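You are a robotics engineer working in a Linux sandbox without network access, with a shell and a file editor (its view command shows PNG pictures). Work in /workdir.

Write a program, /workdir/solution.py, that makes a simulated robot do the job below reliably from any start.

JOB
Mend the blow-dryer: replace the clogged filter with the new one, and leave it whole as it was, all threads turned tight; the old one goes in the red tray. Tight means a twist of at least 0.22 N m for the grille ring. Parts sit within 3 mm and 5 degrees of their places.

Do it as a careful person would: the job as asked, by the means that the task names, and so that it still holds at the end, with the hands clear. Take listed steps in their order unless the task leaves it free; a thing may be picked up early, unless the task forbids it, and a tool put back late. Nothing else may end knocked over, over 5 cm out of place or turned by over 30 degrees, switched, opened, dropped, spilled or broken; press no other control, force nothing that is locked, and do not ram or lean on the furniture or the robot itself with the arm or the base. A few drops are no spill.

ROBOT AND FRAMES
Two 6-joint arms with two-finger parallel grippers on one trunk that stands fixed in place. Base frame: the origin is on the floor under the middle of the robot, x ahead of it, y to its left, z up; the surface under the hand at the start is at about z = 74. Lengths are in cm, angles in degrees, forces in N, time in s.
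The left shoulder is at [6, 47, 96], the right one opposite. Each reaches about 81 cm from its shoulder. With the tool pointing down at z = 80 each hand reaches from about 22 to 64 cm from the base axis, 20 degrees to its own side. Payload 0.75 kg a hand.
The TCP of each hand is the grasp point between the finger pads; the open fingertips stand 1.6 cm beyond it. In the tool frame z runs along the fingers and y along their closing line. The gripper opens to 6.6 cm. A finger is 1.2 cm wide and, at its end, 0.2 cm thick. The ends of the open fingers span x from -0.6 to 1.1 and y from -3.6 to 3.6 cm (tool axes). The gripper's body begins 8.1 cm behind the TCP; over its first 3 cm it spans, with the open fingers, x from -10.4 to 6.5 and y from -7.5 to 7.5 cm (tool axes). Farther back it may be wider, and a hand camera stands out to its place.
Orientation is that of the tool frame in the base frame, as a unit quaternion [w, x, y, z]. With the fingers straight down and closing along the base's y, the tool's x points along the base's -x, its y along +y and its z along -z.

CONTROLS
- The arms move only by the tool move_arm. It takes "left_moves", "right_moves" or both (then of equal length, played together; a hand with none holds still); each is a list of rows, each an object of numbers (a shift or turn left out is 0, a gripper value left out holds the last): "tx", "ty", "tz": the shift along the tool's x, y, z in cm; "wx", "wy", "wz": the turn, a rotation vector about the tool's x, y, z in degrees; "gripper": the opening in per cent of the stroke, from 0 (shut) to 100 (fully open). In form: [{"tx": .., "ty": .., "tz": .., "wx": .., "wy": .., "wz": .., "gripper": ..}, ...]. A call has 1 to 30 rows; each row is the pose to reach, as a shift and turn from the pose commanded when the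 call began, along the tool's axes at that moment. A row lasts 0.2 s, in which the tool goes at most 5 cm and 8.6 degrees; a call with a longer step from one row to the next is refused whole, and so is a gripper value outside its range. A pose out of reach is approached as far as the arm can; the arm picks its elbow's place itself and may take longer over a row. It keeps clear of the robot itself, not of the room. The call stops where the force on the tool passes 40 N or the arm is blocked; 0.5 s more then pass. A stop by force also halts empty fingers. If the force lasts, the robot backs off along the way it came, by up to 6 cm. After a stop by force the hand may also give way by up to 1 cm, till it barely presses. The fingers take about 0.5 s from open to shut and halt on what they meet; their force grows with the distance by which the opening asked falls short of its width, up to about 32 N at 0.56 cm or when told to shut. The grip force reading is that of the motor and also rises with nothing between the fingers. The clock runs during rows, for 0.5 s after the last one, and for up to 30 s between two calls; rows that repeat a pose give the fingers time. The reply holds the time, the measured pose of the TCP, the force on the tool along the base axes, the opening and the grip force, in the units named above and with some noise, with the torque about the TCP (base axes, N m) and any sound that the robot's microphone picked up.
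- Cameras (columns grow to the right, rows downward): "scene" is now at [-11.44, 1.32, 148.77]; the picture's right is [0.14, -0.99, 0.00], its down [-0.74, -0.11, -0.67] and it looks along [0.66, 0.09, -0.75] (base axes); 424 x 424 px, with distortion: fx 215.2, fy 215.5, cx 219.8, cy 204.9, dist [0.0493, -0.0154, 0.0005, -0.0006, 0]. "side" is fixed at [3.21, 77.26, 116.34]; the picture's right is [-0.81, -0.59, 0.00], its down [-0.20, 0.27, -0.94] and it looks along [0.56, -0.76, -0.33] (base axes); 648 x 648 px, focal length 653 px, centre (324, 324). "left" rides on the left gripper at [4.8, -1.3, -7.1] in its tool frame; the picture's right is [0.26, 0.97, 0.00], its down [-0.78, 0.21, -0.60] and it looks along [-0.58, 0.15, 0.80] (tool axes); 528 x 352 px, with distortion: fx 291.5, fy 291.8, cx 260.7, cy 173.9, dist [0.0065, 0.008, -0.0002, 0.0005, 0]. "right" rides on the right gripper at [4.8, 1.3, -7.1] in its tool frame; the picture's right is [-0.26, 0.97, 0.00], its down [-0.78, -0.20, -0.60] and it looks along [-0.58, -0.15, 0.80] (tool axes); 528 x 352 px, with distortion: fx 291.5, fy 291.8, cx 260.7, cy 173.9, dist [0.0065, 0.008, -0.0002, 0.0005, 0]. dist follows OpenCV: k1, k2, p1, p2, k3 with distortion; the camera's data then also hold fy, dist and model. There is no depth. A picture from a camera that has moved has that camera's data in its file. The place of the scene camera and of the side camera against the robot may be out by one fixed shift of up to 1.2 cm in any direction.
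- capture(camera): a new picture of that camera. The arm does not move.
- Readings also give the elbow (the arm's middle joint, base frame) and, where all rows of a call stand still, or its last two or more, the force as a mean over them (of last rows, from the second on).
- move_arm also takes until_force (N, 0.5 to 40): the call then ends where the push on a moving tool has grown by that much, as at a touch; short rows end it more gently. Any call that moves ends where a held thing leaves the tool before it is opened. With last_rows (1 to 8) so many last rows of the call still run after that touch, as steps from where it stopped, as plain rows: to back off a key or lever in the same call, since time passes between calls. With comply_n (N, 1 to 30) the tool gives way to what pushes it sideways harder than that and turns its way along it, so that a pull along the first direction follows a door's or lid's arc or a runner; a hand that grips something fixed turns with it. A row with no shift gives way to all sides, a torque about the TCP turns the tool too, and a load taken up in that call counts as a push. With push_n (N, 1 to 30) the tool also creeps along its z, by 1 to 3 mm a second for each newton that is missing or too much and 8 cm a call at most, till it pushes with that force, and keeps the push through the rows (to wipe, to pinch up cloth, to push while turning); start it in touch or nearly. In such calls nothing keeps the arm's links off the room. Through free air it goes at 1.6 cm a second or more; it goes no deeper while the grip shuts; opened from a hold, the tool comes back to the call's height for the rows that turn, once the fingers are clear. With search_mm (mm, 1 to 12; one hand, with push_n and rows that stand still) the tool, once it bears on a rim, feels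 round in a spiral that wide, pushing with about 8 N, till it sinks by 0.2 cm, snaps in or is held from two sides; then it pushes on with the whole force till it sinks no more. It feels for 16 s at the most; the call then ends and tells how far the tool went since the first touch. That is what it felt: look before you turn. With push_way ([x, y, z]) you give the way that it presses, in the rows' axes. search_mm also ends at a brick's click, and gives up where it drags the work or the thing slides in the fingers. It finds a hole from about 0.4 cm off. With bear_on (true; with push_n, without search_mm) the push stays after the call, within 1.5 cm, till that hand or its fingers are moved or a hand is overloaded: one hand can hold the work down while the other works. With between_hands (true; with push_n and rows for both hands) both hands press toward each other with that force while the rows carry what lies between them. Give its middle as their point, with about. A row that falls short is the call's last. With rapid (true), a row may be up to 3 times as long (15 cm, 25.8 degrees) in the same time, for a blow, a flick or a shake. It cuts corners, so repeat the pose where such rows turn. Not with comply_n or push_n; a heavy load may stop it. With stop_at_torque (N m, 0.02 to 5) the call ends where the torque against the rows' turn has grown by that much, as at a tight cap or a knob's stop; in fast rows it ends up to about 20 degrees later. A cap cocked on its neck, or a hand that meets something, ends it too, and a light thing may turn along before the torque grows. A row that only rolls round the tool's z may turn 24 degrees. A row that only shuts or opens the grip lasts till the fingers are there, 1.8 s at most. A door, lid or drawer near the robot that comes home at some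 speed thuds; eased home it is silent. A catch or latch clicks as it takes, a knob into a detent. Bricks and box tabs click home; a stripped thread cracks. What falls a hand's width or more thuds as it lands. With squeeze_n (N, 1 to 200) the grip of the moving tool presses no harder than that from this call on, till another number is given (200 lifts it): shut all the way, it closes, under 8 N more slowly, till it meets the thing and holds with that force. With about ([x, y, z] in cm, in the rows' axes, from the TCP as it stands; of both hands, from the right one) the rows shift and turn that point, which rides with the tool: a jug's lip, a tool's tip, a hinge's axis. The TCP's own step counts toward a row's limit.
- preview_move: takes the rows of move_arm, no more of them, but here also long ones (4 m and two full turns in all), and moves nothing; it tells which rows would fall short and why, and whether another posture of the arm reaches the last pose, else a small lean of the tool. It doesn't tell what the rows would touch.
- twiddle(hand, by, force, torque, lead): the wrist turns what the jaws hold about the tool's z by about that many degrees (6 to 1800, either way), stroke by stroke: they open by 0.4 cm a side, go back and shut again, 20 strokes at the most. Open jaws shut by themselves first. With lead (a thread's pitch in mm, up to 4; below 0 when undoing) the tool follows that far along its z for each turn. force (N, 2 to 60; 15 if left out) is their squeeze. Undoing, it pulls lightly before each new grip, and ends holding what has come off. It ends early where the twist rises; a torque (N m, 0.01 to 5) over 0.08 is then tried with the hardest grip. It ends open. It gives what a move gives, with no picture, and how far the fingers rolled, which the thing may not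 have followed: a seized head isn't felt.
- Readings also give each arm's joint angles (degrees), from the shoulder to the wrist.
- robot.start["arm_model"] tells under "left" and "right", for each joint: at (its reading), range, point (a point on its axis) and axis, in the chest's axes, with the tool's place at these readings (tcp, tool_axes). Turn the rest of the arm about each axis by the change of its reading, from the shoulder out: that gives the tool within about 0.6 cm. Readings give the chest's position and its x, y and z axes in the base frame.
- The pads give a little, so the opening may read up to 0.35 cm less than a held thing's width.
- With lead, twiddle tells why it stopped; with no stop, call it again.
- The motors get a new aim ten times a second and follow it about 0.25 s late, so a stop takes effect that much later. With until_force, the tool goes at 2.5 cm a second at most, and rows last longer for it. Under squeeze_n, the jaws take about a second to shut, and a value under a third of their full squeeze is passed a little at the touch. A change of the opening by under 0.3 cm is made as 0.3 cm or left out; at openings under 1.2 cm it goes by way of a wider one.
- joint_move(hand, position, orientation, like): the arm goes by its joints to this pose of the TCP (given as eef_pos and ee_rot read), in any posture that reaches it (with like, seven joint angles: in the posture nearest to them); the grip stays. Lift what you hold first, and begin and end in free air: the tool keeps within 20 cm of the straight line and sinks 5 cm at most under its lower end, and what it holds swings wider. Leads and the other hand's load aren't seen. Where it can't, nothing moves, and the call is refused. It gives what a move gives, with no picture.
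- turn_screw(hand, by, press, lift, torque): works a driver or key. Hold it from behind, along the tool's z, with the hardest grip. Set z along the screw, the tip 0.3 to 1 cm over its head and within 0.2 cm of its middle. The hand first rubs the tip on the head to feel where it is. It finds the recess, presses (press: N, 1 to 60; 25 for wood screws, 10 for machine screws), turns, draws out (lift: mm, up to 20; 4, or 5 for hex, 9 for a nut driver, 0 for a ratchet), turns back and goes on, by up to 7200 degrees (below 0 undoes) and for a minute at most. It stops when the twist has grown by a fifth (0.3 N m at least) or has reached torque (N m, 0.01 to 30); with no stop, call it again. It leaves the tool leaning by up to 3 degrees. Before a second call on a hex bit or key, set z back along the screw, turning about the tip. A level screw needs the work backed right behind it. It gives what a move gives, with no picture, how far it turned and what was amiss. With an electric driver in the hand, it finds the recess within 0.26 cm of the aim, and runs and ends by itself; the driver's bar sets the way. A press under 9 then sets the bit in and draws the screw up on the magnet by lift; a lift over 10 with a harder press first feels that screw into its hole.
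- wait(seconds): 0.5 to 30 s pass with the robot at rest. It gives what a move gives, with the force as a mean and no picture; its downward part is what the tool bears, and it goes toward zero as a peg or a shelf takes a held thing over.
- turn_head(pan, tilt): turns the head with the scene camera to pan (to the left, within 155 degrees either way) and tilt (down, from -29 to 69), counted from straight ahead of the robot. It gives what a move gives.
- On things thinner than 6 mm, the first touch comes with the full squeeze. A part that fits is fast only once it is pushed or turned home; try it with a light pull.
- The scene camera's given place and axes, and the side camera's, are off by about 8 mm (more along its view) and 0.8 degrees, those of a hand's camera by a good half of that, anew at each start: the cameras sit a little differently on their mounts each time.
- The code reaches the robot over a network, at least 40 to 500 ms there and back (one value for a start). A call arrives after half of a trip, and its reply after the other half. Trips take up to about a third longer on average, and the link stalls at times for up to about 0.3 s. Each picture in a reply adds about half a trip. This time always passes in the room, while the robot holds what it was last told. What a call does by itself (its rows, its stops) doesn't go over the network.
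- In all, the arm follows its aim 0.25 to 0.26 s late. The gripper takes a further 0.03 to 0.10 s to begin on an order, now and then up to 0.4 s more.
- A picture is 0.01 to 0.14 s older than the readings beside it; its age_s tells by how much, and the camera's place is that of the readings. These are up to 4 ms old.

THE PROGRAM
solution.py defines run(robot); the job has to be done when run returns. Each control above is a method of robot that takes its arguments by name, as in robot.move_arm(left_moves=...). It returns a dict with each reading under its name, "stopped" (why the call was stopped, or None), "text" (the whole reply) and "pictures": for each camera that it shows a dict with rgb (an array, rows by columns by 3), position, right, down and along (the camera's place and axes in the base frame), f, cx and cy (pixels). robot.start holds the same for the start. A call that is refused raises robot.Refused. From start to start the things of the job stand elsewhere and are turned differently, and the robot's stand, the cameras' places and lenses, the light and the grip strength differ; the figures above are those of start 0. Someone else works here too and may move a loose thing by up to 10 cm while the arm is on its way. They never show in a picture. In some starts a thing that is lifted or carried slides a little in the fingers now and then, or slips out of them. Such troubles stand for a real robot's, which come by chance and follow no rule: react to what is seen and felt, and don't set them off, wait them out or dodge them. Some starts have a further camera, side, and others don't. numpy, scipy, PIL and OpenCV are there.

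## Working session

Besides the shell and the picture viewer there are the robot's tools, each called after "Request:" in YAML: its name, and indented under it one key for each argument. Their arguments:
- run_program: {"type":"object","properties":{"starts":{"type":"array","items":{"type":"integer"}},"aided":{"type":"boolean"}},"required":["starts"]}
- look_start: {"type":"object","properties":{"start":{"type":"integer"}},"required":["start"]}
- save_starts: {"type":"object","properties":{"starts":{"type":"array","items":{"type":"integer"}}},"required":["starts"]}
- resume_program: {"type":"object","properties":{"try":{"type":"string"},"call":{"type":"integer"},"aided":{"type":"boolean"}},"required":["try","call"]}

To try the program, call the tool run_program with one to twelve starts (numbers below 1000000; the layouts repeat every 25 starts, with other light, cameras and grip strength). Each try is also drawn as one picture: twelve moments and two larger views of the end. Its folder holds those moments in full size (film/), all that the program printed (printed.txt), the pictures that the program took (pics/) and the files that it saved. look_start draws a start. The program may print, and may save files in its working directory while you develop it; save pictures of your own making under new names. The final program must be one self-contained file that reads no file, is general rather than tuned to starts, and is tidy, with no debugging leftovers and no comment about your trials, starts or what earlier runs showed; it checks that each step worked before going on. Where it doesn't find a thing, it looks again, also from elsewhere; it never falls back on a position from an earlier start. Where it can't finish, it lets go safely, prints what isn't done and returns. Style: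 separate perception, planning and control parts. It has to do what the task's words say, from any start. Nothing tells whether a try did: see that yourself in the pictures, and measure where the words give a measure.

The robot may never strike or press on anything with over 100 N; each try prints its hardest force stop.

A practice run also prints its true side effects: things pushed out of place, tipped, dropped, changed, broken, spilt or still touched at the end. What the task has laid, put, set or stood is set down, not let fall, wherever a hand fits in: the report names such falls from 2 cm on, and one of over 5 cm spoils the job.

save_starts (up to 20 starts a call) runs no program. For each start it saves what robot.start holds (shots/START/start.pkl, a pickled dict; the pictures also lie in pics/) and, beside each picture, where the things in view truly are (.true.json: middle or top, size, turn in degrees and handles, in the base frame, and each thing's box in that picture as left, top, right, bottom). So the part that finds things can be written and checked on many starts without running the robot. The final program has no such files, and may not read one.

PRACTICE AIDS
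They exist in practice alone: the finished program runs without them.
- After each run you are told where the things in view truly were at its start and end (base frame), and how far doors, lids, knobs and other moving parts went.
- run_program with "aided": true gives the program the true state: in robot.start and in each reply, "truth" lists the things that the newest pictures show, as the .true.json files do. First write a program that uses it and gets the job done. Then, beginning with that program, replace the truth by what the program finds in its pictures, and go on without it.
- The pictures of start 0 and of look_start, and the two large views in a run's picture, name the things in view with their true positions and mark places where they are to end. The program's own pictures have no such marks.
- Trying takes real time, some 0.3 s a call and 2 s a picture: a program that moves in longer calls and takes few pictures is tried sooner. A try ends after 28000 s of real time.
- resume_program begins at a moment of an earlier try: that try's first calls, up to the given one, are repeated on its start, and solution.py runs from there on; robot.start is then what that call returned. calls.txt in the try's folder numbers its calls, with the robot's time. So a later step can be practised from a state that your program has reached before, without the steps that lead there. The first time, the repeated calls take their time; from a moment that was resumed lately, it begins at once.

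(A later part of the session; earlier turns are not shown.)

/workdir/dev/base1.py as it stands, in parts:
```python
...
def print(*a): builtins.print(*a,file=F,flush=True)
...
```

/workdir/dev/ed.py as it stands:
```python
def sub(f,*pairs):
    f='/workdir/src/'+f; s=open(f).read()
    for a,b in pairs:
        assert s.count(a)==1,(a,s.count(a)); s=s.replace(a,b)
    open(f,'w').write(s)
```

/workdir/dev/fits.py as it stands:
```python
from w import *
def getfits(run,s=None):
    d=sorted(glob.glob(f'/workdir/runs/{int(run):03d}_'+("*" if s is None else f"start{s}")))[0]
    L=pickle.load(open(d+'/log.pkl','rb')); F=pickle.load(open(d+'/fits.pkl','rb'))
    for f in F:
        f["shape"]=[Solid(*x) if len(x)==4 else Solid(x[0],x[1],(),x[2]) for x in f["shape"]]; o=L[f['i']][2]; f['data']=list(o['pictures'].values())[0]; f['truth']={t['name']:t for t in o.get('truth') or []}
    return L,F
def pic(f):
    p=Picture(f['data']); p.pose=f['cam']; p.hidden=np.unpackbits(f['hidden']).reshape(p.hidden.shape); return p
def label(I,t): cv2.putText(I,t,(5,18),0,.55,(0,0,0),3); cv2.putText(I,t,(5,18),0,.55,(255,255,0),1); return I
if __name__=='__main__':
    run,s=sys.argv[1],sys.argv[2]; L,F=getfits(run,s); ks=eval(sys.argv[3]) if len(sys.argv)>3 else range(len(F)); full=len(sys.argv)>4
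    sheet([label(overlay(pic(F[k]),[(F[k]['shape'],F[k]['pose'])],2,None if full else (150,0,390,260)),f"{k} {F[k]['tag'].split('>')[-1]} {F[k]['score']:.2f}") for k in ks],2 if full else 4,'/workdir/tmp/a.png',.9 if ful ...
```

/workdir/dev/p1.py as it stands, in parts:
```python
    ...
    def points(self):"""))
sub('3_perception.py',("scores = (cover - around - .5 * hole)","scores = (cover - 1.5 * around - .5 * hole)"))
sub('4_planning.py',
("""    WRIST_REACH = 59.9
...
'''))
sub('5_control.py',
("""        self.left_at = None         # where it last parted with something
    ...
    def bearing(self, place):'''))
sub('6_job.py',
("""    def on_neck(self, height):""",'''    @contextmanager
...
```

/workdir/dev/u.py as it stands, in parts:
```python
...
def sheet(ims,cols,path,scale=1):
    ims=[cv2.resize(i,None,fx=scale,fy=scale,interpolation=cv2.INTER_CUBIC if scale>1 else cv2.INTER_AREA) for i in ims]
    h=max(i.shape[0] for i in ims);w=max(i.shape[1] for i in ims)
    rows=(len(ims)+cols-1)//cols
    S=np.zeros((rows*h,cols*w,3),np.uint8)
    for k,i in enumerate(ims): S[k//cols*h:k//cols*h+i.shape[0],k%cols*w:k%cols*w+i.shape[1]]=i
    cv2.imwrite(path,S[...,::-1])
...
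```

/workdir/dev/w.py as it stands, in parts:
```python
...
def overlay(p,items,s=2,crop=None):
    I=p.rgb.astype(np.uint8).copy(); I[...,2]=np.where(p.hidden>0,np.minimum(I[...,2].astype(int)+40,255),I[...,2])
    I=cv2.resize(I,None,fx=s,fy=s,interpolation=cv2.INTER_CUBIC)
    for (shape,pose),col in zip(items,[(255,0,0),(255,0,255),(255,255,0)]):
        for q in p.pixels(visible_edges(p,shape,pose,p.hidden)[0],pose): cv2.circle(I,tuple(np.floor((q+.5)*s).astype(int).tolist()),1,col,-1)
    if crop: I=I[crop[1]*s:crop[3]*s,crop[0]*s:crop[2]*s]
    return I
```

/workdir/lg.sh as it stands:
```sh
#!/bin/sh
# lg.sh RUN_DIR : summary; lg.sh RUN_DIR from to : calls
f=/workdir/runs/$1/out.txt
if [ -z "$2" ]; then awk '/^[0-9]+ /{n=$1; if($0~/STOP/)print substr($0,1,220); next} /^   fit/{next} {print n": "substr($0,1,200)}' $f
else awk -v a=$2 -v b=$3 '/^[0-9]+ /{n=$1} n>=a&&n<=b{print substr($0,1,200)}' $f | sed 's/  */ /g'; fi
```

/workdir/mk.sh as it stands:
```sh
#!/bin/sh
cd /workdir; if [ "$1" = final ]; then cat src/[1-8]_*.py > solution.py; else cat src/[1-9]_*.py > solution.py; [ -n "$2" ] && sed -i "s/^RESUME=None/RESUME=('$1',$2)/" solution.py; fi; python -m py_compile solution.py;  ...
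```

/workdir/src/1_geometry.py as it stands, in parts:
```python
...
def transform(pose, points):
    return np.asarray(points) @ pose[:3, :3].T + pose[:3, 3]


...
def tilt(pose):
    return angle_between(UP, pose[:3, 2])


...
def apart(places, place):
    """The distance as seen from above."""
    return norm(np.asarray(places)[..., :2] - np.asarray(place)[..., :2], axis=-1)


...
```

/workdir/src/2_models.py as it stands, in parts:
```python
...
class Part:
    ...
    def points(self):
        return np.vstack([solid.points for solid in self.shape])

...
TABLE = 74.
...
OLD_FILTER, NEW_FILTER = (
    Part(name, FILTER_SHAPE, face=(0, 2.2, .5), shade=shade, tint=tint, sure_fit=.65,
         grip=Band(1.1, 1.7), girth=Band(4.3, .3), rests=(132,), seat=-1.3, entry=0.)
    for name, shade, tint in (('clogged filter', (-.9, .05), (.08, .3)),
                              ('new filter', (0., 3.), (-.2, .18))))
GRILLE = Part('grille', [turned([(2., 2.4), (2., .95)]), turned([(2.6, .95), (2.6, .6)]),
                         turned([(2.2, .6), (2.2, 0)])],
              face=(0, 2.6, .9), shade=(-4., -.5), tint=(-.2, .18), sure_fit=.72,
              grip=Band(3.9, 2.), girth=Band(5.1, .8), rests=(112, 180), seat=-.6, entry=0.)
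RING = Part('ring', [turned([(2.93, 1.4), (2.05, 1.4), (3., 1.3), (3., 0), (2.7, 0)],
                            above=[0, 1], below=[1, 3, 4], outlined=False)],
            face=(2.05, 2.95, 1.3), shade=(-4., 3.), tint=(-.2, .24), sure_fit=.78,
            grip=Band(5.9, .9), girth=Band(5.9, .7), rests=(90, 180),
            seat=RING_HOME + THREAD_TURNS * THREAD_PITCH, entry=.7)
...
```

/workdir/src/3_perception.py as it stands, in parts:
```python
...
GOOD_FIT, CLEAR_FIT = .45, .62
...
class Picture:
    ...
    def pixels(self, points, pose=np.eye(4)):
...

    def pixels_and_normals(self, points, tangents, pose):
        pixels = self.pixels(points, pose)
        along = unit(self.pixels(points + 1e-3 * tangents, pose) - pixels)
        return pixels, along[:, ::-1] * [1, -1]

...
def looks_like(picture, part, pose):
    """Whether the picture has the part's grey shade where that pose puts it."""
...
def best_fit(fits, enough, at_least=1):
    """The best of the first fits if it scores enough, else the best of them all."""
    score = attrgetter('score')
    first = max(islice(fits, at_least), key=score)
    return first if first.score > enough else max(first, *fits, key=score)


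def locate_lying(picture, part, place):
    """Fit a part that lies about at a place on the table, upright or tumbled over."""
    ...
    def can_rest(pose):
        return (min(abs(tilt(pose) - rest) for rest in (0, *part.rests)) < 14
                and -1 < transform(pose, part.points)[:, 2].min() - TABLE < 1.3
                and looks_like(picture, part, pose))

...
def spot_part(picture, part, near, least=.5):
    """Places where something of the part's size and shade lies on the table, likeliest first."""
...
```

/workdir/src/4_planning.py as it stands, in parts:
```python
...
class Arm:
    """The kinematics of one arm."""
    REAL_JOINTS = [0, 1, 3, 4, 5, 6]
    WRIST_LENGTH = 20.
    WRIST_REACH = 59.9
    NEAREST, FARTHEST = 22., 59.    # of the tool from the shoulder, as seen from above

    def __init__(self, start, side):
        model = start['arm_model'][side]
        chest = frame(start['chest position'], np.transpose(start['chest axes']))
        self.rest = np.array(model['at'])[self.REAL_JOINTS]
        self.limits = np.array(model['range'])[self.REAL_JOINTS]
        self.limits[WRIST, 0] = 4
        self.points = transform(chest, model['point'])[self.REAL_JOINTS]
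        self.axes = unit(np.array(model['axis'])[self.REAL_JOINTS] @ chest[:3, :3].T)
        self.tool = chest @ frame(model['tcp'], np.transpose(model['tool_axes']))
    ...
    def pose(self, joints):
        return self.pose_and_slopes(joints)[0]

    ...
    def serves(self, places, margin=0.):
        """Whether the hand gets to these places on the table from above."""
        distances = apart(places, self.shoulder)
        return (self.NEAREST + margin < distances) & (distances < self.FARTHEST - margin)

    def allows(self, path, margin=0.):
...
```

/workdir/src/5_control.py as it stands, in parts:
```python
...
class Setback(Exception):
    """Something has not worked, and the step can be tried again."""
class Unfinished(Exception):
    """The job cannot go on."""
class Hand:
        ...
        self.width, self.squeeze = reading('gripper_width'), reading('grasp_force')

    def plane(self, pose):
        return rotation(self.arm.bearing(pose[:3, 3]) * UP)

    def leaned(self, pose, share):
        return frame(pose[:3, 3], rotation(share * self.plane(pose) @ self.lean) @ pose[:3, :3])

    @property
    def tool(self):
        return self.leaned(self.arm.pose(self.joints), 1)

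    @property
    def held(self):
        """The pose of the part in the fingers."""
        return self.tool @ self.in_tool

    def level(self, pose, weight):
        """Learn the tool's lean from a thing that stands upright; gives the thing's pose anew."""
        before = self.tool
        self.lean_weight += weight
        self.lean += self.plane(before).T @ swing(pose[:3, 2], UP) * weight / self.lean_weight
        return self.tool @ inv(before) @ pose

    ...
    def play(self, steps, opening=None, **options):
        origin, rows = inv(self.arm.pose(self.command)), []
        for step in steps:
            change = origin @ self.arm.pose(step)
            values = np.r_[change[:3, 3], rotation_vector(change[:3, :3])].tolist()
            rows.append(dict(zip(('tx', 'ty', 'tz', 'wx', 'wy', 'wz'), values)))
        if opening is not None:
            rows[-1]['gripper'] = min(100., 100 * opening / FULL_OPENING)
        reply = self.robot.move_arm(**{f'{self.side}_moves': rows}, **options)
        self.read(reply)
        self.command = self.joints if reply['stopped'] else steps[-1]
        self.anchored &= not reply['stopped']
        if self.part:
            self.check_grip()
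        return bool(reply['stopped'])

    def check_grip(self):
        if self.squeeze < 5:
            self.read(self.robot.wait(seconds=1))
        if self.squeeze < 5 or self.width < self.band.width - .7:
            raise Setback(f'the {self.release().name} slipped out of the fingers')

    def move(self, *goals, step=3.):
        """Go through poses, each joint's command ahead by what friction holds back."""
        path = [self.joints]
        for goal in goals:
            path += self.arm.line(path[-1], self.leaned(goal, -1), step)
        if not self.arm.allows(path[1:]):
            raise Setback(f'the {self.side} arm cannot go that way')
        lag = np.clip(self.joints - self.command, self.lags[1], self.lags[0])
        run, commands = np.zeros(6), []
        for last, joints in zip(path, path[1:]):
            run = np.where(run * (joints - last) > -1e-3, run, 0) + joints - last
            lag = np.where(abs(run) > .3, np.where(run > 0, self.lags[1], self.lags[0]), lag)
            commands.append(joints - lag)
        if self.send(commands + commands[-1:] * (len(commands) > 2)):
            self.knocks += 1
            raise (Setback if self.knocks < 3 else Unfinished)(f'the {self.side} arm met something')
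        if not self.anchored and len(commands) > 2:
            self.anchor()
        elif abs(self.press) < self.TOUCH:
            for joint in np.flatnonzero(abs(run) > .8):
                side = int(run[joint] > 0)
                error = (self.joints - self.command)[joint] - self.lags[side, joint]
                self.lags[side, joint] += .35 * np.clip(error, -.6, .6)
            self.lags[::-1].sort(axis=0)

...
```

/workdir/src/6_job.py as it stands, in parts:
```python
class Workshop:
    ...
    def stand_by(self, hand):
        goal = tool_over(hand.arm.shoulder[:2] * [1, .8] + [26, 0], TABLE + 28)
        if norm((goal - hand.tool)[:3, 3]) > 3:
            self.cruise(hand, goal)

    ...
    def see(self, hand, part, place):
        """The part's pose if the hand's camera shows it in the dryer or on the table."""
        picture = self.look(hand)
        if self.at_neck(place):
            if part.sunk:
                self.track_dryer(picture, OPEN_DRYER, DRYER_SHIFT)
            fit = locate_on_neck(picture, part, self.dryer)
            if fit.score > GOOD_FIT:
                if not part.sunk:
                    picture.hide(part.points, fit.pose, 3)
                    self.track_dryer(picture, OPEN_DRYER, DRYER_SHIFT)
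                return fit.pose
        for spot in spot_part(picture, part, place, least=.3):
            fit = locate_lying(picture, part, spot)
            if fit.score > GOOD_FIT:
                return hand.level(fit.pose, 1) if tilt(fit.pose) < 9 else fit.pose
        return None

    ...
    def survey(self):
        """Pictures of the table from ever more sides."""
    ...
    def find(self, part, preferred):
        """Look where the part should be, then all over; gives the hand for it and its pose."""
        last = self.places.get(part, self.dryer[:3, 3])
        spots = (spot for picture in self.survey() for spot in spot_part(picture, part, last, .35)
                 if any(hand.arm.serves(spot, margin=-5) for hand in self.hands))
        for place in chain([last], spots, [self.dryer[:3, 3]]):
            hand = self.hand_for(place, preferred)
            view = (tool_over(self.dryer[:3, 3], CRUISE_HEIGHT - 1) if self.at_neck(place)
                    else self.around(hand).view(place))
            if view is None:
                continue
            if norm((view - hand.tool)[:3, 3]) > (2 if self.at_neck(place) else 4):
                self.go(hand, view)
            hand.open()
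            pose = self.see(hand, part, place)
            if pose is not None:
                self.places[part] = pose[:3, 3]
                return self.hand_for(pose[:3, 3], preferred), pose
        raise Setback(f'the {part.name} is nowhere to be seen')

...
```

```bash
cd /workdir && cat dev/w.py; ./lg.sh 017_start2 | head -60; ./lg.sh 017_start21 | head -60; grep -n "fit" runs/017_start21/out.txt | awk '$7>0.45' | sed -n 60,100p | cut -c1-170
```

```text
import sys,glob,time; sys.path.insert(0,'/workdir/dev')
from u import *
note=lambda *a:None
exec(''.join(open(f).read() for f in sorted(glob.glob('/workdir/src/[1-8]_*.py'))))
np.set_printoptions(precision=2,suppress=True,linewidth=170)
def shot(i): return pickle.load(open(f'/workdir/shots/{i}/start.pkl','rb'))
def truth0(i):
    import json; t={}
    for f in glob.glob(f'/workdir/shots/{i}/**/*.true.json',recursive=True):
        d=json.load(open(f)); d=d if isinstance(d,list) else d.get('things',d)
        for x in d: t[x['name']]=x
    return t
def overlay(p,items,s=2,crop=None):
    I=p.rgb.astype(np.uint8).copy(); I[...,2]=np.where(p.hidden>0,np.minimum(I[...,2].astype(int)+40,255),I[...,2])
    I=cv2.resize(I,None,fx=s,fy=s,interpolation=cv2.INTER_CUBIC)
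    for (shape,pose),col in zip(items,[(255,0,0),(255,0,255),(255,255,0)]):
        for q in p.pixels(visible_edges(p,shape,pose,p.hidden)[0],pose): cv2.circle(I,tuple(np.floor((q+.5)*s).astype(int).tolist()),1,col,-1)
    if crop: I=I[crop[1]*s:crop[3]*s,crop[0]*s:crop[2]*s]
    return I
: calibrate left 1.0
: calibrate right 0.9868421052631579
: STEP find the dryer
1: anchor True [-0.18  0.61 -0.01  0.31 -0.   -0.13]
3: anchor True [-0.01  0.74 -0.05  0.09 -0.01 -0.04]
3: rough 0.9470967 [48.   11.25 88.5 ] tilt[0. 0.]
8: STEP unscrew the ring
19: off home [ 0.08  0.05 -0.53]
33: off home [ 0.24  0.13 -0.15]
49: lift test True [ 0.07 -0.06  1.09] tilt[-1.3 -1.9]
51: DEV DROP ring ((-2.5, 2), 6.8, 0)
55: SETBACK the ring slipped out of the fingers
138: SETBACK the ring is nowhere to be seen
221: SETBACK the ring is nowhere to be seen
310: SETBACK the ring is nowhere to be seen
391: SETBACK the ring is nowhere to be seen
474: SETBACK the ring is nowhere to be seen
555: SETBACK the ring is nowhere to be seen
638: SETBACK the ring is nowhere to be seen
721: SETBACK the ring is nowhere to be seen
802: SETBACK the ring is nowhere to be seen
883: SETBACK the ring is nowhere to be seen
964: SETBACK the ring is nowhere to be seen
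: calibrate left 0.9736842105263158
: calibrate right 1.0
: STEP find the dryer
1: anchor True [-0.01  0.85  0.05  0.09  0.13 -0.04]
3: anchor True [-0.29  0.45  0.1   0.38 -0.1  -0.13]
3: rough 0.9612903 [48.   20.25 88.5 ] tilt[0. 0.]
8: STEP unscrew the ring
21: off home [ 0.03  0.12 -0.55]
31: off home [ 0.03  0.26 -0.14]
44: lift test True [0.04 0.01 1.21] tilt[-0.2 -0.8]
46: DEV DROP ring ((-2.5, 2), 6.8, 0)
50: SETBACK the ring slipped out of the fingers
59: STEP take off the grille
70: DEV DROP grille ((-2.3, 2), 6.8, 0)
75: SETBACK the grille slipped out of the fingers
80: STEP take out the clogged filter
91: DEV DROP clogged filter ((-2.8, -1.5), 6.8, 0)
96: SETBACK the clogged filter slipped out of the fingers
110: STEP put in the new filter
112: seated? [ -4.35  18.59 -12.77] tilt[ 1.8 -1.8]
121: DEV DROP new filter ((-1.5, 2.8), 6.8, 0)
126: SETBACK the new filter slipped out of the fingers
132: seated? [-15.4   30.73 -12.5 ] tilt[ 1.8 -1.5]
143: rel high [-0.06  0.04  1.66] tilt[0.1 0.6]
145: rel low [-0.02  0.04  0.59] tilt[0.1 0.4]
150: rel down [-0.1   0.06 -1.11] tilt[0.3 1.6]
154: seated? [-0.  0.  0.] tilt[ 0. -0.]
154: STEP fit the grille and tighten the ring
156: seated? [-16.82  20.93 -14.06] tilt[1.1 1.2]
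168: rel high [-0.06  0.24  1.75] tilt[-0.6  0.9]
170: rel low [-0.13  0.06  0.34] tilt[ 0.9 -0.5]
173: rel down [-0.06  0.09 -0.1 ] tilt[ 1.3 -0.5]
176: rel low [ 0.04 -0.07  0.69] tilt[ 0.1 -0.6]
179: rel down [ 0.06  0.01 -0.13] tilt[ 0.2 -1.4]
182: rel low [-0.04 -0.08  0.42] tilt[-0.2 -0. ]
186: rel down [ 0.05  0.02 -0.6 ] tilt[-0.6  2.2]
190: seated? [ 0.08  0.02 -0.03] tilt[0.3 0.6]
192: seated? [-23.45  13.97 -13.3 ] tilt[ 2.5 -0.6]
222: seated? [ 14.95  22.81 -13.78] tilt[ 0.2 -1.1]
224: SETBACK the ring was not where it had been seen
237: seated? [-17.75  34.9  -10.77] tilt[-74.3 -26.6]
239: SETBACK the ring was not where it had been seen
252: seated? [-16.9   32.97 -11.9 ] tilt[77.3 10.8]
254: SETBACK the ring was not where it had been seen
267: seated? [-17.85  35.26 -11.1 ] tilt[-86.8 -17.3]
269: SETBACK the ring was not where it had been seen
272: seated? [ 17.41  18.92 -13.75] tilt[ 0.6 -1.7]
274: SETBACK the ring was not where it had been seen
286: seated? [-17.95  35.33 -10.92] tilt[-87.1 -17.8]
288: SETBACK the ring was not where it had been seen
335: seated? [-17.14  33.78 -11.67] tilt[-88.1 -17.6]
337: SETBACK the ring was not where it had been seen
354: seated? [ 17.44  21.32 -13.74] tilt[ 0.3 -1.6]
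356: SETBACK the ring was not where it had been seen
404: seated? [-15.    32.71 -11.77] tilt[-50.7 -72.3]
406: SETBACK the ring was not where it had been seen
408: seated? [-17.03  31.85 -13.04] tilt[ 0.1 -0.5]
410: SETBACK the ring was not where it had been seen
413: seated? [-16.86  31.52 -12.87] tilt[ 0.1 -1.3]
150:   fit 59 pic 105 best_fit 3 0.00 [38.75 16.25 74.  ] tilt[0. 0.] d [0. 0. 0.]
151:   fit 60 pic 105 best_fit 3 0.00 [38.43 16.25 76.  ] tilt[  0. -48.] d [0. 0. 0.]
152:   fit 61 pic 105 best_fit 3 0.00 [38.57 16.15 76.  ] tilt[ 24.  -41.6] d [0. 0. 0.]
153:   fit 62 pic 105 best_fit 3 0.00 [38.65 16.07 76.  ] tilt[ 41.6 -24. ] d [0. 0. 0.]
154:   fit 63 pic 105 best_fit 3 0.00 [38.75 15.93 76.  ] tilt[48. -0.] d [0. 0. 0.]
155:   fit 64 pic 105 best_fit 3 0.21 [39.12 16.32 75.86] tilt[44.6 23.4] d [ 0.27  0.25 -0.14]
156:   fit 65 pic 105 best_fit 3 0.00 [38.93 16.15 76.  ] tilt[24.  41.6] d [0. 0. 0.]
157:   fit 66 pic 105 best_fit 3 0.00 [39.07 16.25 76.  ] tilt[ 0. 48.] d [0. 0. 0.]
158:   fit 67 pic 105 best_fit 3 0.00 [38.93 16.35 76.  ] tilt[-24.   41.6] d [0. 0. 0.]
159:   fit 68 pic 105 best_fit 3 0.32 [37.42 17.16 76.25] tilt[-50.3  21.3] d [-1.43  0.74  0.24]
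160:   fit 69 pic 105 best_fit 3 0.26 [37.86 17.01 75.24] tilt[-51.5  15. ] d [-0.89  0.44 -0.76]
161:   fit 70 pic 105 best_fit 3 0.00 [38.65 16.43 76.  ] tilt[-41.6 -24. ] d [0. 0. 0.]
162:   fit 71 pic 105 best_fit 3 0.00 [38.57 16.35 76.  ] tilt[-24.  -41.6] d [0. 0. 0.]
166:   fit 72 pic 111 best_fit 3 0.34 [25.53 34.54 73.8 ] tilt[-1.4  2.2] d [-0.72  0.29 -0.2 ]
167:   fit 73 pic 111 best_fit 3 0.39 [25.42 34.61 74.05] tilt[-1.   3.7] d [-0.83  0.36  0.05]
168:   fit 74 pic 111 best_fit 3 0.00 [25.93 34.25 76.  ] tilt[  0. -48.] d [0. 0. 0.]
169:   fit 75 pic 111 best_fit 3 0.00 [26.07 34.15 76.  ] tilt[ 24.  -41.6] d [0. 0. 0.]
170:   fit 76 pic 111 best_fit 3 0.00 [26.15 34.07 76.  ] tilt[ 41.6 -24. ] d [0. 0. 0.]
171:   fit 77 pic 111 best_fit 3 0.38 [25.02 34.85 76.31] tilt[ 37.1 -11. ] d [-1.23  0.92  0.31]
172:   fit 78 pic 111 best_fit 3 0.00 [26.35 34.07 76.  ] tilt[41.6 24. ] d [0. 0. 0.]
173:   fit 79 pic 111 best_fit 3 0.34 [26.3  34.7  76.74] tilt[ 2.4 55.7] d [-0.12  0.55  0.74]
174:   fit 80 pic 111 best_fit 3 0.48 [26.41 34.27 75.78] tilt[-4.  45.4] d [-0.17  0.02 -0.22]
175:   fit 81 pic 111 best_fit 3 0.27 [26.47 34.47 75.56] tilt[-36.3  43.3] d [ 0.04  0.12 -0.44]
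176:   fit 82 pic 111 best_fit 3 0.17 [26.08 34.59 75.67] tilt[-44.  23.] d [-0.28  0.16 -0.33]
177:   fit 83 pic 111 best_fit 3 0.43 [25.17 35.45 75.49] tilt[-45.9   6.4] d [-1.08  0.88 -0.51]
178:   fit 84 pic 111 best_fit 3 0.55 [24.89 34.74 76.17] tilt[-35.5 -20.5] d [-1.26  0.31  0.16]
179:   fit 85 pic 111 best_fit 3 0.00 [26.07 34.35 76.  ] tilt[-24.  -41.6] d [0. 0. 0.]
182:   fit 86 pic 113 best_fit 3 0.77 [43.45 38.3  74.14] tilt[ 0.  -1.1] d [-0.05 -0.2   0.14]
183:   fit 87 pic 113 best_fit 3 0.77 [43.45 38.3  74.14] tilt[ 0.  -1.2] d [-0.05 -0.2   0.14]
187:   fit 88 pic 116 best_fit 3 0.71 [43.48 38.32 74.08] tilt[ 0.4 -1.2] d [-0.02  0.07  0.08]
188:   fit 89 pic 116 best_fit 3 0.71 [43.48 38.32 74.08] tilt[ 0.4 -1.2] d [-0.02  0.07  0.08]
191:   fit 90 pic 119 best_fit 3 0.76 [43.52 38.34 74.04] tilt[ 0.  -0.4] d [0.02 0.09 0.04]
192:   fit 91 pic 119 best_fit 3 0.77 [43.52 38.34 74.04] tilt[ 0.  -0.4] d [0.02 0.09 0.04]
195:   fit 92 pic 122 best_fit 3 0.84 [43.44 38.33 76.95] tilt[-0.1 -0.4] d [-0.02 -0.    0.03]
203:   fit 93 pic 129 track_dryer 4 0.86 [48.03 20.16 88.7 ] tilt[-1.8  0.7] d [-0.   -0.01 -0.02]
204:   fit 94 pic 129 best_fit 3 0.00 [52.  9. 74.] tilt[0. 0.] d [0. 0. 0.]
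205:   fit 95 pic 129 best_fit 3 0.00 [52.  9. 74.] tilt[0. 0.] d [0. 0. 0.]
206:   fit 96 pic 129 best_fit 3 0.00 [51.68  9.   76.  ] tilt[  0. -48.] d [0. 0. 0.]
207:   fit 97 pic 129 best_fit 3 0.26 [50.72  9.35 75.39] tilt[ 22.2 -36.8] d [-1.11  0.45 -0.62]
208:   fit 98 pic 129 best_fit 3 0.16 [51.61  9.13 76.29] tilt[ 37.9 -17.6] d [-0.29  0.31  0.29]
209:   fit 99 pic 129 best_fit 3 0.22 [52.5   9.26 76.94] tilt[40.6  8.6] d [0.5  0.58 0.94]
```

```bash
cd /workdir/dev && python - <<'P'
from ed import sub
sub('5_control.py',
("""    def level(self, pose, weight):""",
"""    @property
    def lag(self):
        \"\"\"How far friction keeps each joint from its command.\"\"\"
        return np.clip(self.joints - self.command, self.lags[1], self.lags[0])

    def level(self, pose, weight):"""),
("""        self.command = self.joints if reply['stopped'] else steps[-1]
        self.anchored &= not reply['stopped']
        if self.part:
            self.check_grip()
        return bool(reply['stopped'])
""",
"""        self.command = self.joints if reply['stopped'] else steps[-1]
        stopped = bool(reply['stopped']) or 'out of reach' in reply['text']
        if stopped:
            self.command, self.anchored = self.joints - self.lag, False
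        if self.part:
            self.check_grip()
        return stopped
"""),
("""        lag = np.clip(self.joints - self.command, self.lags[1], self.lags[0])
        run, commands = np.zeros(6), []
""","""        lag, run, commands = self.lag, np.zeros(6), []
"""),
("""(f'the {self.side} arm met something')""","""(f'the {self.side} arm was stopped')"""))
sub('4_planning.py',
("""    NEAREST, FARTHEST = 22., 59.    # of the tool from the shoulder, as seen from above
""","""    NEAREST, FARTHEST = 22., 59.    # of the tool from the shoulder, as seen from above
    BODY_FRONT = 23.                # how far forward the robot's body extends
"""),
("""        return (self.NEAREST + margin < distances) & (distances < self.FARTHEST - margin)
""","""        return ((self.NEAREST + margin < distances) & (distances < self.FARTHEST - margin)
                & (places[..., 0] > self.BODY_FRONT + max(margin, 0)))
"""))
sub('6_job.py',
("""        if norm((goal - hand.tool)[:3, 3]) > 3:""","""        if norm((goal - hand.tool)[:3, 3]) > 5:"""),
("""        for spot in spot_part(picture, part, place, least=.3):
            fit = locate_lying(picture, part, spot)
""","""        spots = [spot for spot in spot_part(picture, part, place, .3) if apart(spot, place) < 14]
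        for spot in spots + [place]:
            fit = locate_lying(picture, part, spot)
"""),
("""        spots = (spot for picture in self.survey() for spot in spot_part(picture, part, last, .35)
""","""        spots = (spot for picture in chain(self.survey(), self.survey())
                 for spot in spot_part(picture, part, last, .35)
"""),
("""        raise Setback(f'the {part.name} is nowhere to be seen')""","""        raise Unfinished(f'the {part.name} is nowhere to be seen')"""))
P
cd .. && sed -n 118,140p src/6_job.py; cd dev; python - <<'P'
from fits import *
L,F=getfits(17,21)
ks=[k for k,f in enumerate(F) if f['score']>.45 and f['pose'][0,3]>60]
print([(k,F[k]['i'],round(F[k]['score'],2)) for k in ks])
ks2=[k for k,f in enumerate(F) if f['score']>.45 and f['i'] in (111,192,237,252)]
print([(k,F[k]['i'],round(F[k]['score'],2)) for k in ks2])
sheet([label(overlay(pic(F[k]),[(F[k]['shape'],F[k]['pose'])],2),f"{k} {F[k]['score']:.2f}") for k in (ks[:2]+ks2[:4])],2,'/workdir/tmp/a.png',.8)
P
```

```text
    def find(self, part, preferred):
        """Look where the part should be, then all over; gives the hand for it and its pose."""
        last = self.places.get(part, self.dryer[:3, 3])
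        spots = (spot for picture in chain(self.survey(), self.survey())
                 for spot in spot_part(picture, part, last, .35)
                 if any(hand.arm.serves(spot, margin=-5) for hand in self.hands))
        for place in chain([last], spots, [self.dryer[:3, 3]]):
            hand = self.hand_for(place, preferred)
            view = (tool_over(self.dryer[:3, 3], CRUISE_HEIGHT - 1) if self.at_neck(place)
                    else self.around(hand).view(place))
            if view is None:
                continue
            if norm((view - hand.tool)[:3, 3]) > (2 if self.at_neck(place) else 4):
                self.go(hand, view)
            hand.open()
            pose = self.see(hand, part, place)
            if pose is not None:
                self.places[part] = pose[:3, 3]
                return self.hand_for(pose[:3, 3], preferred), pose
        raise Unfinished(f'the {part.name} is nowhere to be seen')

    # ---- taking and putting down
[(193, 223, np.float64(0.46)), (298, 273, np.float64(0.46)), (418, 355, np.float64(0.49))]
[(80, 111, np.float64(0.48)), (84, 111, np.float64(0.55))]
```

View /workdir/tmp/a.png

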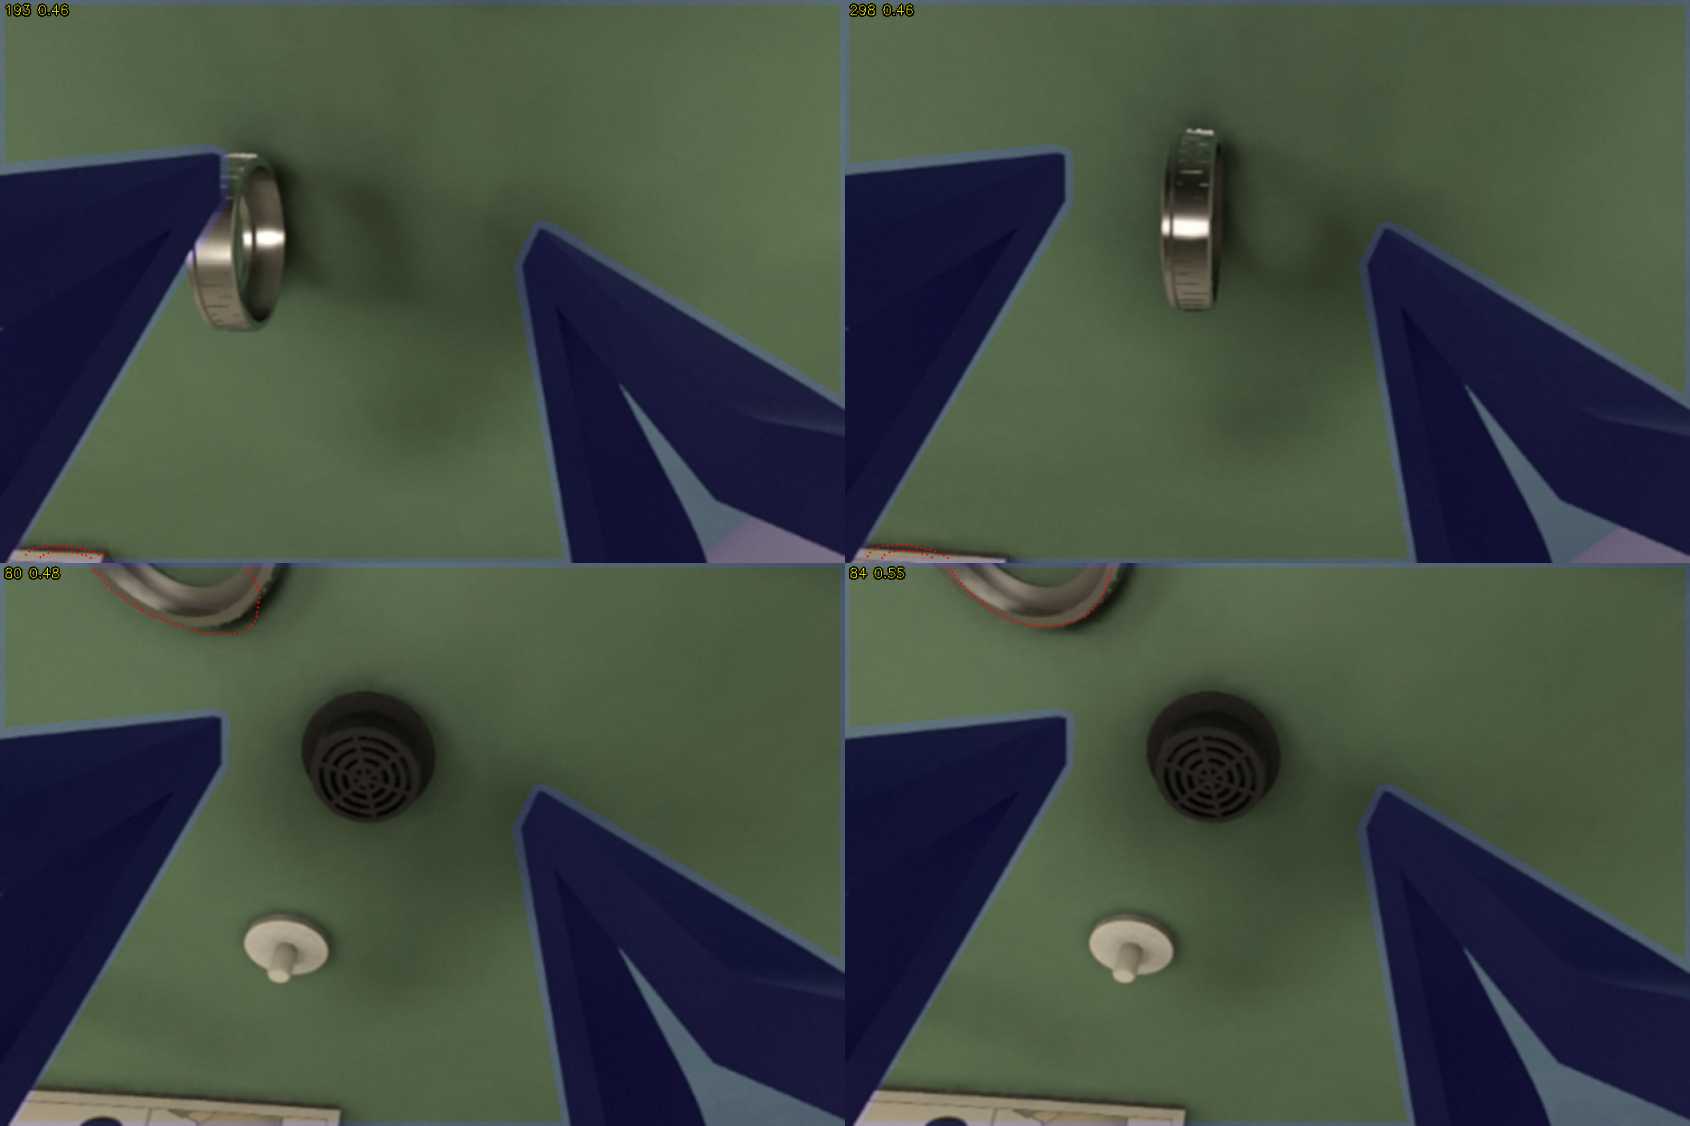

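```bash
cd /workdir/dev && python - <<'P'
from ed import sub
sub('3_perception.py',
("""    def pixels_and_normals(self""","""    def frames(self, point):
        return np.all(abs(self.pixels(point) - self.size / 2) < self.size / 2)

    def pixels_and_normals(self"""),
("""                and -1 < transform(pose, part.points)[:, 2].min() - TABLE < 1.3
                and looks_like(picture, part, pose))""","""                and -1 < transform(pose, part.points)[:, 2].min() - TABLE < 1.3
                and picture.frames(pose[:3, 3]) and looks_like(picture, part, pose))"""))
sub('6_job.py',
("""        for spot in spots + [place]:
            fit = locate_lying(picture, part, spot)
            if fit.score > GOOD_FIT:
                return hand.level(fit.pose, 1) if tilt(fit.pose) < 9 else fit.pose
        return None
""","""        fit = best_fit((locate_lying(picture, part, spot) for spot in spots + [place]), CLEAR_FIT)
        if fit.score < GOOD_FIT:
            return None
        return hand.level(fit.pose, 1) if tilt(fit.pose) < 9 else fit.pose
"""))
P
cat > t_see.py <<'P'
from fits import *
# re-run the table fit on each picture of see() in a run, against the truth
names={'ring':'grille ring','grille':'grille','new filter':'new filter','clogged filter':'clogged filter'}
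for a in sys.argv[1:]:
    L,F=getfits(*a.split(':')); done=set()
    for f in F:
        if 'locate_lying' not in f['tag'] or f['i'] in done: continue
        done.add(f['i']); p=pic(f); n=len(f['shape'])
        part=RING if n==1 else GRILLE if f['shape'][0].points[:,0].max()>1 else (NEW_FILTER if 'put_in' in f['tag'].split('>') else OLD_FILTER)
        t=[v for k,v in f['truth'].items() if (k==part.name or part is RING and 'ring' in k)]
        if not t: continue
        t=t[0]; place=np.array(t['centre'])+np.random.normal(size=3)*.7
        if norm(np.array(t['centre'])-p.pose[:3,3])>25: continue
        t0=time.time(); spots=[s for s in spot_part(p,part,place,.3) if apart(s,place)<14]
        fit=best_fit((locate_lying(p,part,s) for s in spots+[place]),CLEAR_FIT)
        print(a,f['i'],part.name,len(spots),f'{fit.score:.2f}',transform(fit.pose,part.points).mean(0)-t['centre'],round(tilt(fit.pose)),t['tilt'],f'{time.time()-t0:.1f}s')
P
python t_see.py 17:21 17:4
```

```text
17:21 60 ring 1 0.74 [-0.11 -0.22 -0.23] 178 180 1.6s
17:21 113 new filter 1 0.77 [-0.18 -0.1  -0.02] 1 0 0.4s
17:21 116 new filter 1 0.71 [-0.15 -0.08 -0.08] 1 0 0.4s
17:21 119 new filter 1 0.77 [-0.08 -0.06 -0.12] 0 0 0.4s
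17:21 133 new filter 1 0.79 [-0.14  0.01  0.  ] 1 0 0.4s
17:21 136 new filter 1 0.78 [-0.06  0.02 -0.08] 1 0 0.4s
17:21 139 new filter 1 0.70 [-0.05  0.06 -0.09] 0 0 0.4s
17:21 193 ring 1 0.76 [-0.12 -0.25 -0.22] 178 180 1.5s
17:21 195 ring 1 0.68 [-0.04 -0.08 -0.25] 179 180 1.9s
17:21 198 ring 1 0.65 [ 0.01 -0.11 -0.21] 177 180 2.8sTraceback (most recent call last):
  File "/workdir/dev/t_see.py", line 15, in <module>
    fit=best_fit((locate_lying(p,part,s) for s in spots+[place]),CLEAR_FIT)
  File "<string>", line 433, in best_fit
TypeError: 'Fit' object is not iterable
```

```bash
cd /workdir/dev && python - <<'P'
from ed import sub
sub('3_perception.py',("max(first, *fits, key=score)","max([first, *fits], key=score)"))
P
python t_see.py 17:21 17:4; python - <<'P'
from fits import *
L,F=getfits(17,21); print({k for f in F for k in f['truth']})
P
```

```text
17:21 60 ring 1 0.74 [-0.11 -0.22 -0.23] 178 180 1.5s
17:21 113 new filter 1 0.77 [-0.17 -0.1  -0.02] 1 0 0.3s
17:21 116 new filter 1 0.72 [-0.15 -0.08 -0.08] 1 0 0.4s
17:21 119 new filter 1 0.76 [-0.08 -0.06 -0.12] 0 0 0.4s
17:21 133 new filter 1 0.79 [-0.14  0.01  0.  ] 1 0 0.4s
17:21 136 new filter 1 0.78 [-0.06  0.02 -0.08] 1 0 0.4s
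17:21 139 new filter 1 0.70 [-0.05  0.06 -0.09] 0 0 0.4s
17:21 193 ring 1 0.76 [-0.12 -0.25 -0.22] 178 180 1.5s
17:21 195 ring 1 0.68 [-0.04 -0.08 -0.25] 179 180 1.8s
17:21 198 ring 1 0.65 [ 0.01 -0.12 -0.21] 178 180 2.6s
17:21 223 ring 0 0.58 [-0.1   0.06  0.14] 89 90 1.6s
17:21 238 ring 1 0.65 [ 0.01  0.01 -0.05] 90 90 2.8s
17:21 240 ring 1 0.40 [0.06 0.01 0.84] 81 90 2.8s
17:21 253 ring 1 0.55 [-0.1   0.05  0.12] 89 90 2.9s
17:21 255 ring 1 0.79 [-0.03  0.23 -0.22] 91 90 1.8s
17:21 268 ring 1 0.53 [-0.05  0.04  0.13] 91 90 3.0s
17:21 270 ring 1 0.36 [-0.06  0.14  0.63] 80 90 2.9s
17:21 273 ring 0 0.75 [0.18 0.08 0.03] 94 90 1.2s
17:21 287 ring 1 0.64 [-0.02  0.07  0.04] 89 90 3.0s
17:21 289 ring 1 0.38 [ 0.34  0.65 -0.9 ] 86 90 3.0s
17:21 292 ring 0 0.72 [-0.94 -0.22  0.24] 82 90 1.2s
17:21 320 ring 0 0.50 [-0.04  0.11  0.17] 92 90 1.4s
17:21 336 ring 1 0.55 [ 0.32  0.16 -0.41] 90 90 2.8s
17:21 338 ring 1 0.44 [ 0.14  0.28 -0.22] 82 90 3.2s
17:21 355 ring 0 0.59 [-0.01 -0.04 -0.06] 90 90 1.5s
17:21 405 ring 1 0.66 [ 0.01 -0.01 -0.08] 90 90 3.1s
17:21 407 ring 1 0.62 [-0.17  0.38 -0.38] 179 180 2.1s
17:21 409 ring 1 0.73 [-0.24  0.41 -0.29] 179 180 1.7s
17:21 411 ring 1 0.65 [0.02 0.01 0.12] 3 180 2.4s
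17:21 414 ring 1 0.78 [-0.05  0.08 -0.11] 179 180 2.1s
17:21 416 ring 1 0.61 [-0.04  0.03 -0.26] 177 180 5.6s
17:21 427 ring 1 0.62 [ 0.01  0.04 -0.27] 175 180 7.6s
{'black grille', 'clogged filter', 'grille ring', 'leaflet', 'wood-handled spoon', 'scrap', 'new filter', 'cream dryer housing', 'red tray'}
```

```bash
cd /workdir && ./mk.sh && grep -n "^DROPS" solution.py
```

```text
1584 solution.py
1574:DROPS={}
```

Request:
run_program:
  starts: [19,5,7,8,11,14]
  aided: true

```text
start 19: the program ran to its end; ended at 479 s after 341 calls; force stops 0; side effects: none; picture: runs/018_start19/film.png
truly, at the start (base frame, cm): new filter middle [41.1, 20.1, 75.2], turned 22.0 degrees; black grille middle [53.1, 15.0, 89.1], turned -90.0 degrees; grille ring middle [53.1, 15.0, 88.4], turned -90.0 degrees; scrap top [55.1, -13.0, 74.4], turned -90.0 degrees; red tray middle [55.1, -13.0, 75.3], turned -90.0 degrees; wood-handled spoon middle [40.1, 11.0, 74.4], turned -82.0 degrees; cream dryer housing middle [53.1, 9.4, 81.7], turned -90.0 degrees
truly, at the end (base frame, cm): new filter middle [53.3, 14.7, 88.7], turned -3.0 degrees; black grille middle [53.3, 14.7, 89.4], turned -88.0 degrees; grille ring middle [53.2, 14.7, 88.7], turned 104.0 degrees; clogged filter middle [55.0, -13.0, 75.6], turned -83.0 degrees; scrap top [55.2, -12.9, 74.4], turned -90.0 degrees; cream dryer housing middle [53.1, 9.3, 81.8], turned -91.0 degrees; wood-handled spoon middle [40.1, 11.0, 74.4], turned -82.0 degrees; red tray middle [55.2, -12.9, 75.3], turned -90.0 degrees
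The dryer is mended, and the clogged filter lies in the tray.

start 5: the program ran to its end; ended at 508 s after 336 calls; force stops 0; side effects: none; picture: runs/018_start5/film.png
truly, at the start (base frame, cm): new filter middle [42.8, 24.8, 75.2], turned -15.0 degrees; black grille middle [48.1, 10.0, 89.1], turned -90.0 degrees; grille ring middle [48.1, 10.0, 88.4], turned -90.0 degrees; scrap top [50.1, -18.0, 74.4], turned -90.0 degrees; cream dryer housing middle [48.1, 4.4, 81.7], turned -90.0 degrees; wood-handled spoon middle [35.1, 6.0, 74.4], turned -82.0 degrees; red tray middle [50.1, -18.0, 75.3], turned -90.0 degrees
truly, at the end (base frame, cm): new filter middle [48.1, 9.6, 88.7], turned -35.0 degrees; black grille middle [48.1, 9.6, 89.4], turned -92.0 degrees; grille ring middle [48.1, 9.7, 88.7], turned 46.0 degrees; clogged filter middle [51.7, -17.8, 75.6], turned -90.0 degrees; scrap top [50.1, -18.0, 74.4], turned -90.0 degrees; red tray middle [50.1, -18.0, 75.3], turned -90.0 degrees; cream dryer housing middle [48.1, 4.3, 81.8], turned -90.0 degrees; wood-handled spoon middle [35.1, 6.0, 74.4], turned -82.0 degrees
Setback: the new filter was not where it had been seen.
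The dryer is mended, and the clogged filter lies in the tray.

start 7: the program ran to its end; ended at 440 s after 300 calls; force stops 0; side effects: none; picture: runs/018_start7/film.png
truly, at the start (base frame, cm): new filter middle [50.1, 35.5, 75.2], turned -38.0 degrees; black grille middle [48.1, 15.0, 89.1], turned -90.0 degrees; grille ring middle [48.1, 15.0, 88.4], turned -90.0 degrees; scrap top [50.1, -13.0, 74.4], turned -90.0 degrees; cream dryer housing middle [48.1, 9.4, 81.7], turned -90.0 degrees; red tray middle [50.1, -13.0, 75.3], turned -90.0 degrees; wood-handled spoon middle [35.1, 11.0, 74.4], turned -82.0 degrees; leaflet middle [74.4, 20.4, 87.3], turned -77.0 degrees
truly, at the end (base frame, cm): new filter middle [48.5, 14.7, 88.7], turned -39.0 degrees; black grille middle [48.6, 14.6, 89.4], turned -92.0 degrees; grille ring middle [48.5, 14.7, 88.7], turned 43.0 degrees; clogged filter middle [50.0, -13.4, 75.6], turned -81.0 degrees; scrap top [50.1, -13.0, 74.4], turned -90.0 degrees; cream dryer housing middle [48.1, 9.3, 81.8], turned -91.0 degrees; wood-handled spoon middle [35.1, 11.0, 74.4], turned -82.0 degrees; red tray middle [50.1, -13.0, 75.3], turned -90.0 degrees
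The dryer is mended, and the clogged filter lies in the tray.

start 8: the program ran to its end; ended at 515 s after 281 calls; force stops 0; side effects: none; picture: runs/018_start8/film.png
truly, at the start (base frame, cm): new filter middle [56.1, 31.1, 75.2], turned -41.0 degrees; black grille middle [48.1, 15.0, 89.1], turned -90.0 degrees; grille ring middle [48.1, 15.0, 88.4], turned -90.0 degrees; scrap top [50.1, -13.0, 74.4], turned -90.0 degrees; cream dryer housing middle [48.1, 9.4, 81.7], turned -90.0 degrees; red tray middle [50.1, -13.0, 75.3], turned -90.0 degrees; wood-handled spoon middle [35.1, 11.0, 74.4], turned -82.0 degrees
truly, at the end (base frame, cm): new filter middle [48.0, 14.8, 88.7], turned -39.0 degrees; black grille middle [48.1, 14.7, 89.4], turned -100.0 degrees; grille ring middle [48.0, 14.8, 88.7], turned 49.0 degrees; clogged filter middle [50.5, -13.4, 75.6], turned -99.0 degrees; scrap top [50.1, -13.0, 74.4], turned -90.0 degrees; cream dryer housing middle [48.1, 9.4, 81.8], turned -90.0 degrees; wood-handled spoon middle [35.1, 11.0, 74.4], turned -82.0 degrees; red tray middle [50.1, -13.0, 75.3], turned -90.0 degrees
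Setback: the ring slipped out of the fingers.
The dryer is mended, and the clogged filter lies in the tray.

start 11: the program ran to its end; ended at 326 s after 228 calls; force stops 0; side effects: none; picture: runs/018_start11/film.png
truly, at the start (base frame, cm): new filter middle [52.7, 35.5, 75.2], turned -11.0 degrees; black grille middle [53.1, 15.0, 89.1], turned -90.0 degrees; grille ring middle [53.1, 15.0, 88.4], turned -90.0 degrees; scrap top [55.1, -13.0, 74.4], turned -90.0 degrees; cream dryer housing middle [53.1, 9.4, 81.7], turned -90.0 degrees; wood-handled spoon middle [40.1, 11.0, 74.4], turned -82.0 degrees; red tray middle [55.1, -13.0, 75.3], turned -90.0 degrees
truly, at the end (base frame, cm): new filter middle [53.8, 14.7, 88.7], turned -13.0 degrees; black grille middle [39.9, 23.8, 75.2], turned -87.0 degrees; grille ring middle [30.6, 30.4, 74.7], turned 48.0 degrees; clogged filter middle [30.4, 2.2, 75.2], turned -91.0 degrees; scrap top [55.1, -13.0, 74.4], turned -90.0 degrees; cream dryer housing middle [53.2, 9.3, 81.8], turned -92.0 degrees; wood-handled spoon middle [40.1, 11.0, 74.4], turned -82.0 degrees; red tray middle [55.1, -13.0, 75.3], turned -90.0 degrees
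Stopped: the grille did not get to its place. Not done: fit the grille and tighten the ring, put the clogged filter in the tray.

start 14: the program ran to its end; ended at 445 s after 279 calls; force stops 0; side effects: none; picture: runs/018_start14/film.png
truly, at the start (base frame, cm): new filter middle [48.3, 29.3, 75.2], turned 92.0 degrees; black grille middle [48.1, 10.0, 89.1], turned -90.0 degrees; grille ring middle [48.1, 10.0, 88.4], turned -90.0 degrees; scrap top [50.1, -18.0, 74.4], turned -90.0 degrees; cream dryer housing middle [48.1, 4.4, 81.7], turned -90.0 degrees; wood-handled spoon middle [35.1, 6.0, 74.4], turned -82.0 degrees; red tray middle [50.1, -18.0, 75.3], turned -90.0 degrees
truly, at the end (base frame, cm): new filter middle [48.2, 9.7, 88.7], turned 91.0 degrees; black grille middle [48.3, 9.7, 89.4], turned -91.0 degrees; grille ring middle [48.2, 9.7, 88.7], turned 50.0 degrees; clogged filter middle [50.3, -17.8, 75.6], turned -80.0 degrees; scrap top [50.1, -18.0, 74.4], turned -90.0 degrees; red tray middle [50.1, -18.0, 75.3], turned -90.0 degrees; cream dryer housing middle [48.1, 4.3, 81.8], turned -91.0 degrees; wood-handled spoon middle [35.1, 6.0, 74.4], turned -82.0 degrees
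Setback: the new filter was not where it had been seen.
The dryer is mended, and the clogged filter lies in the tray.
```

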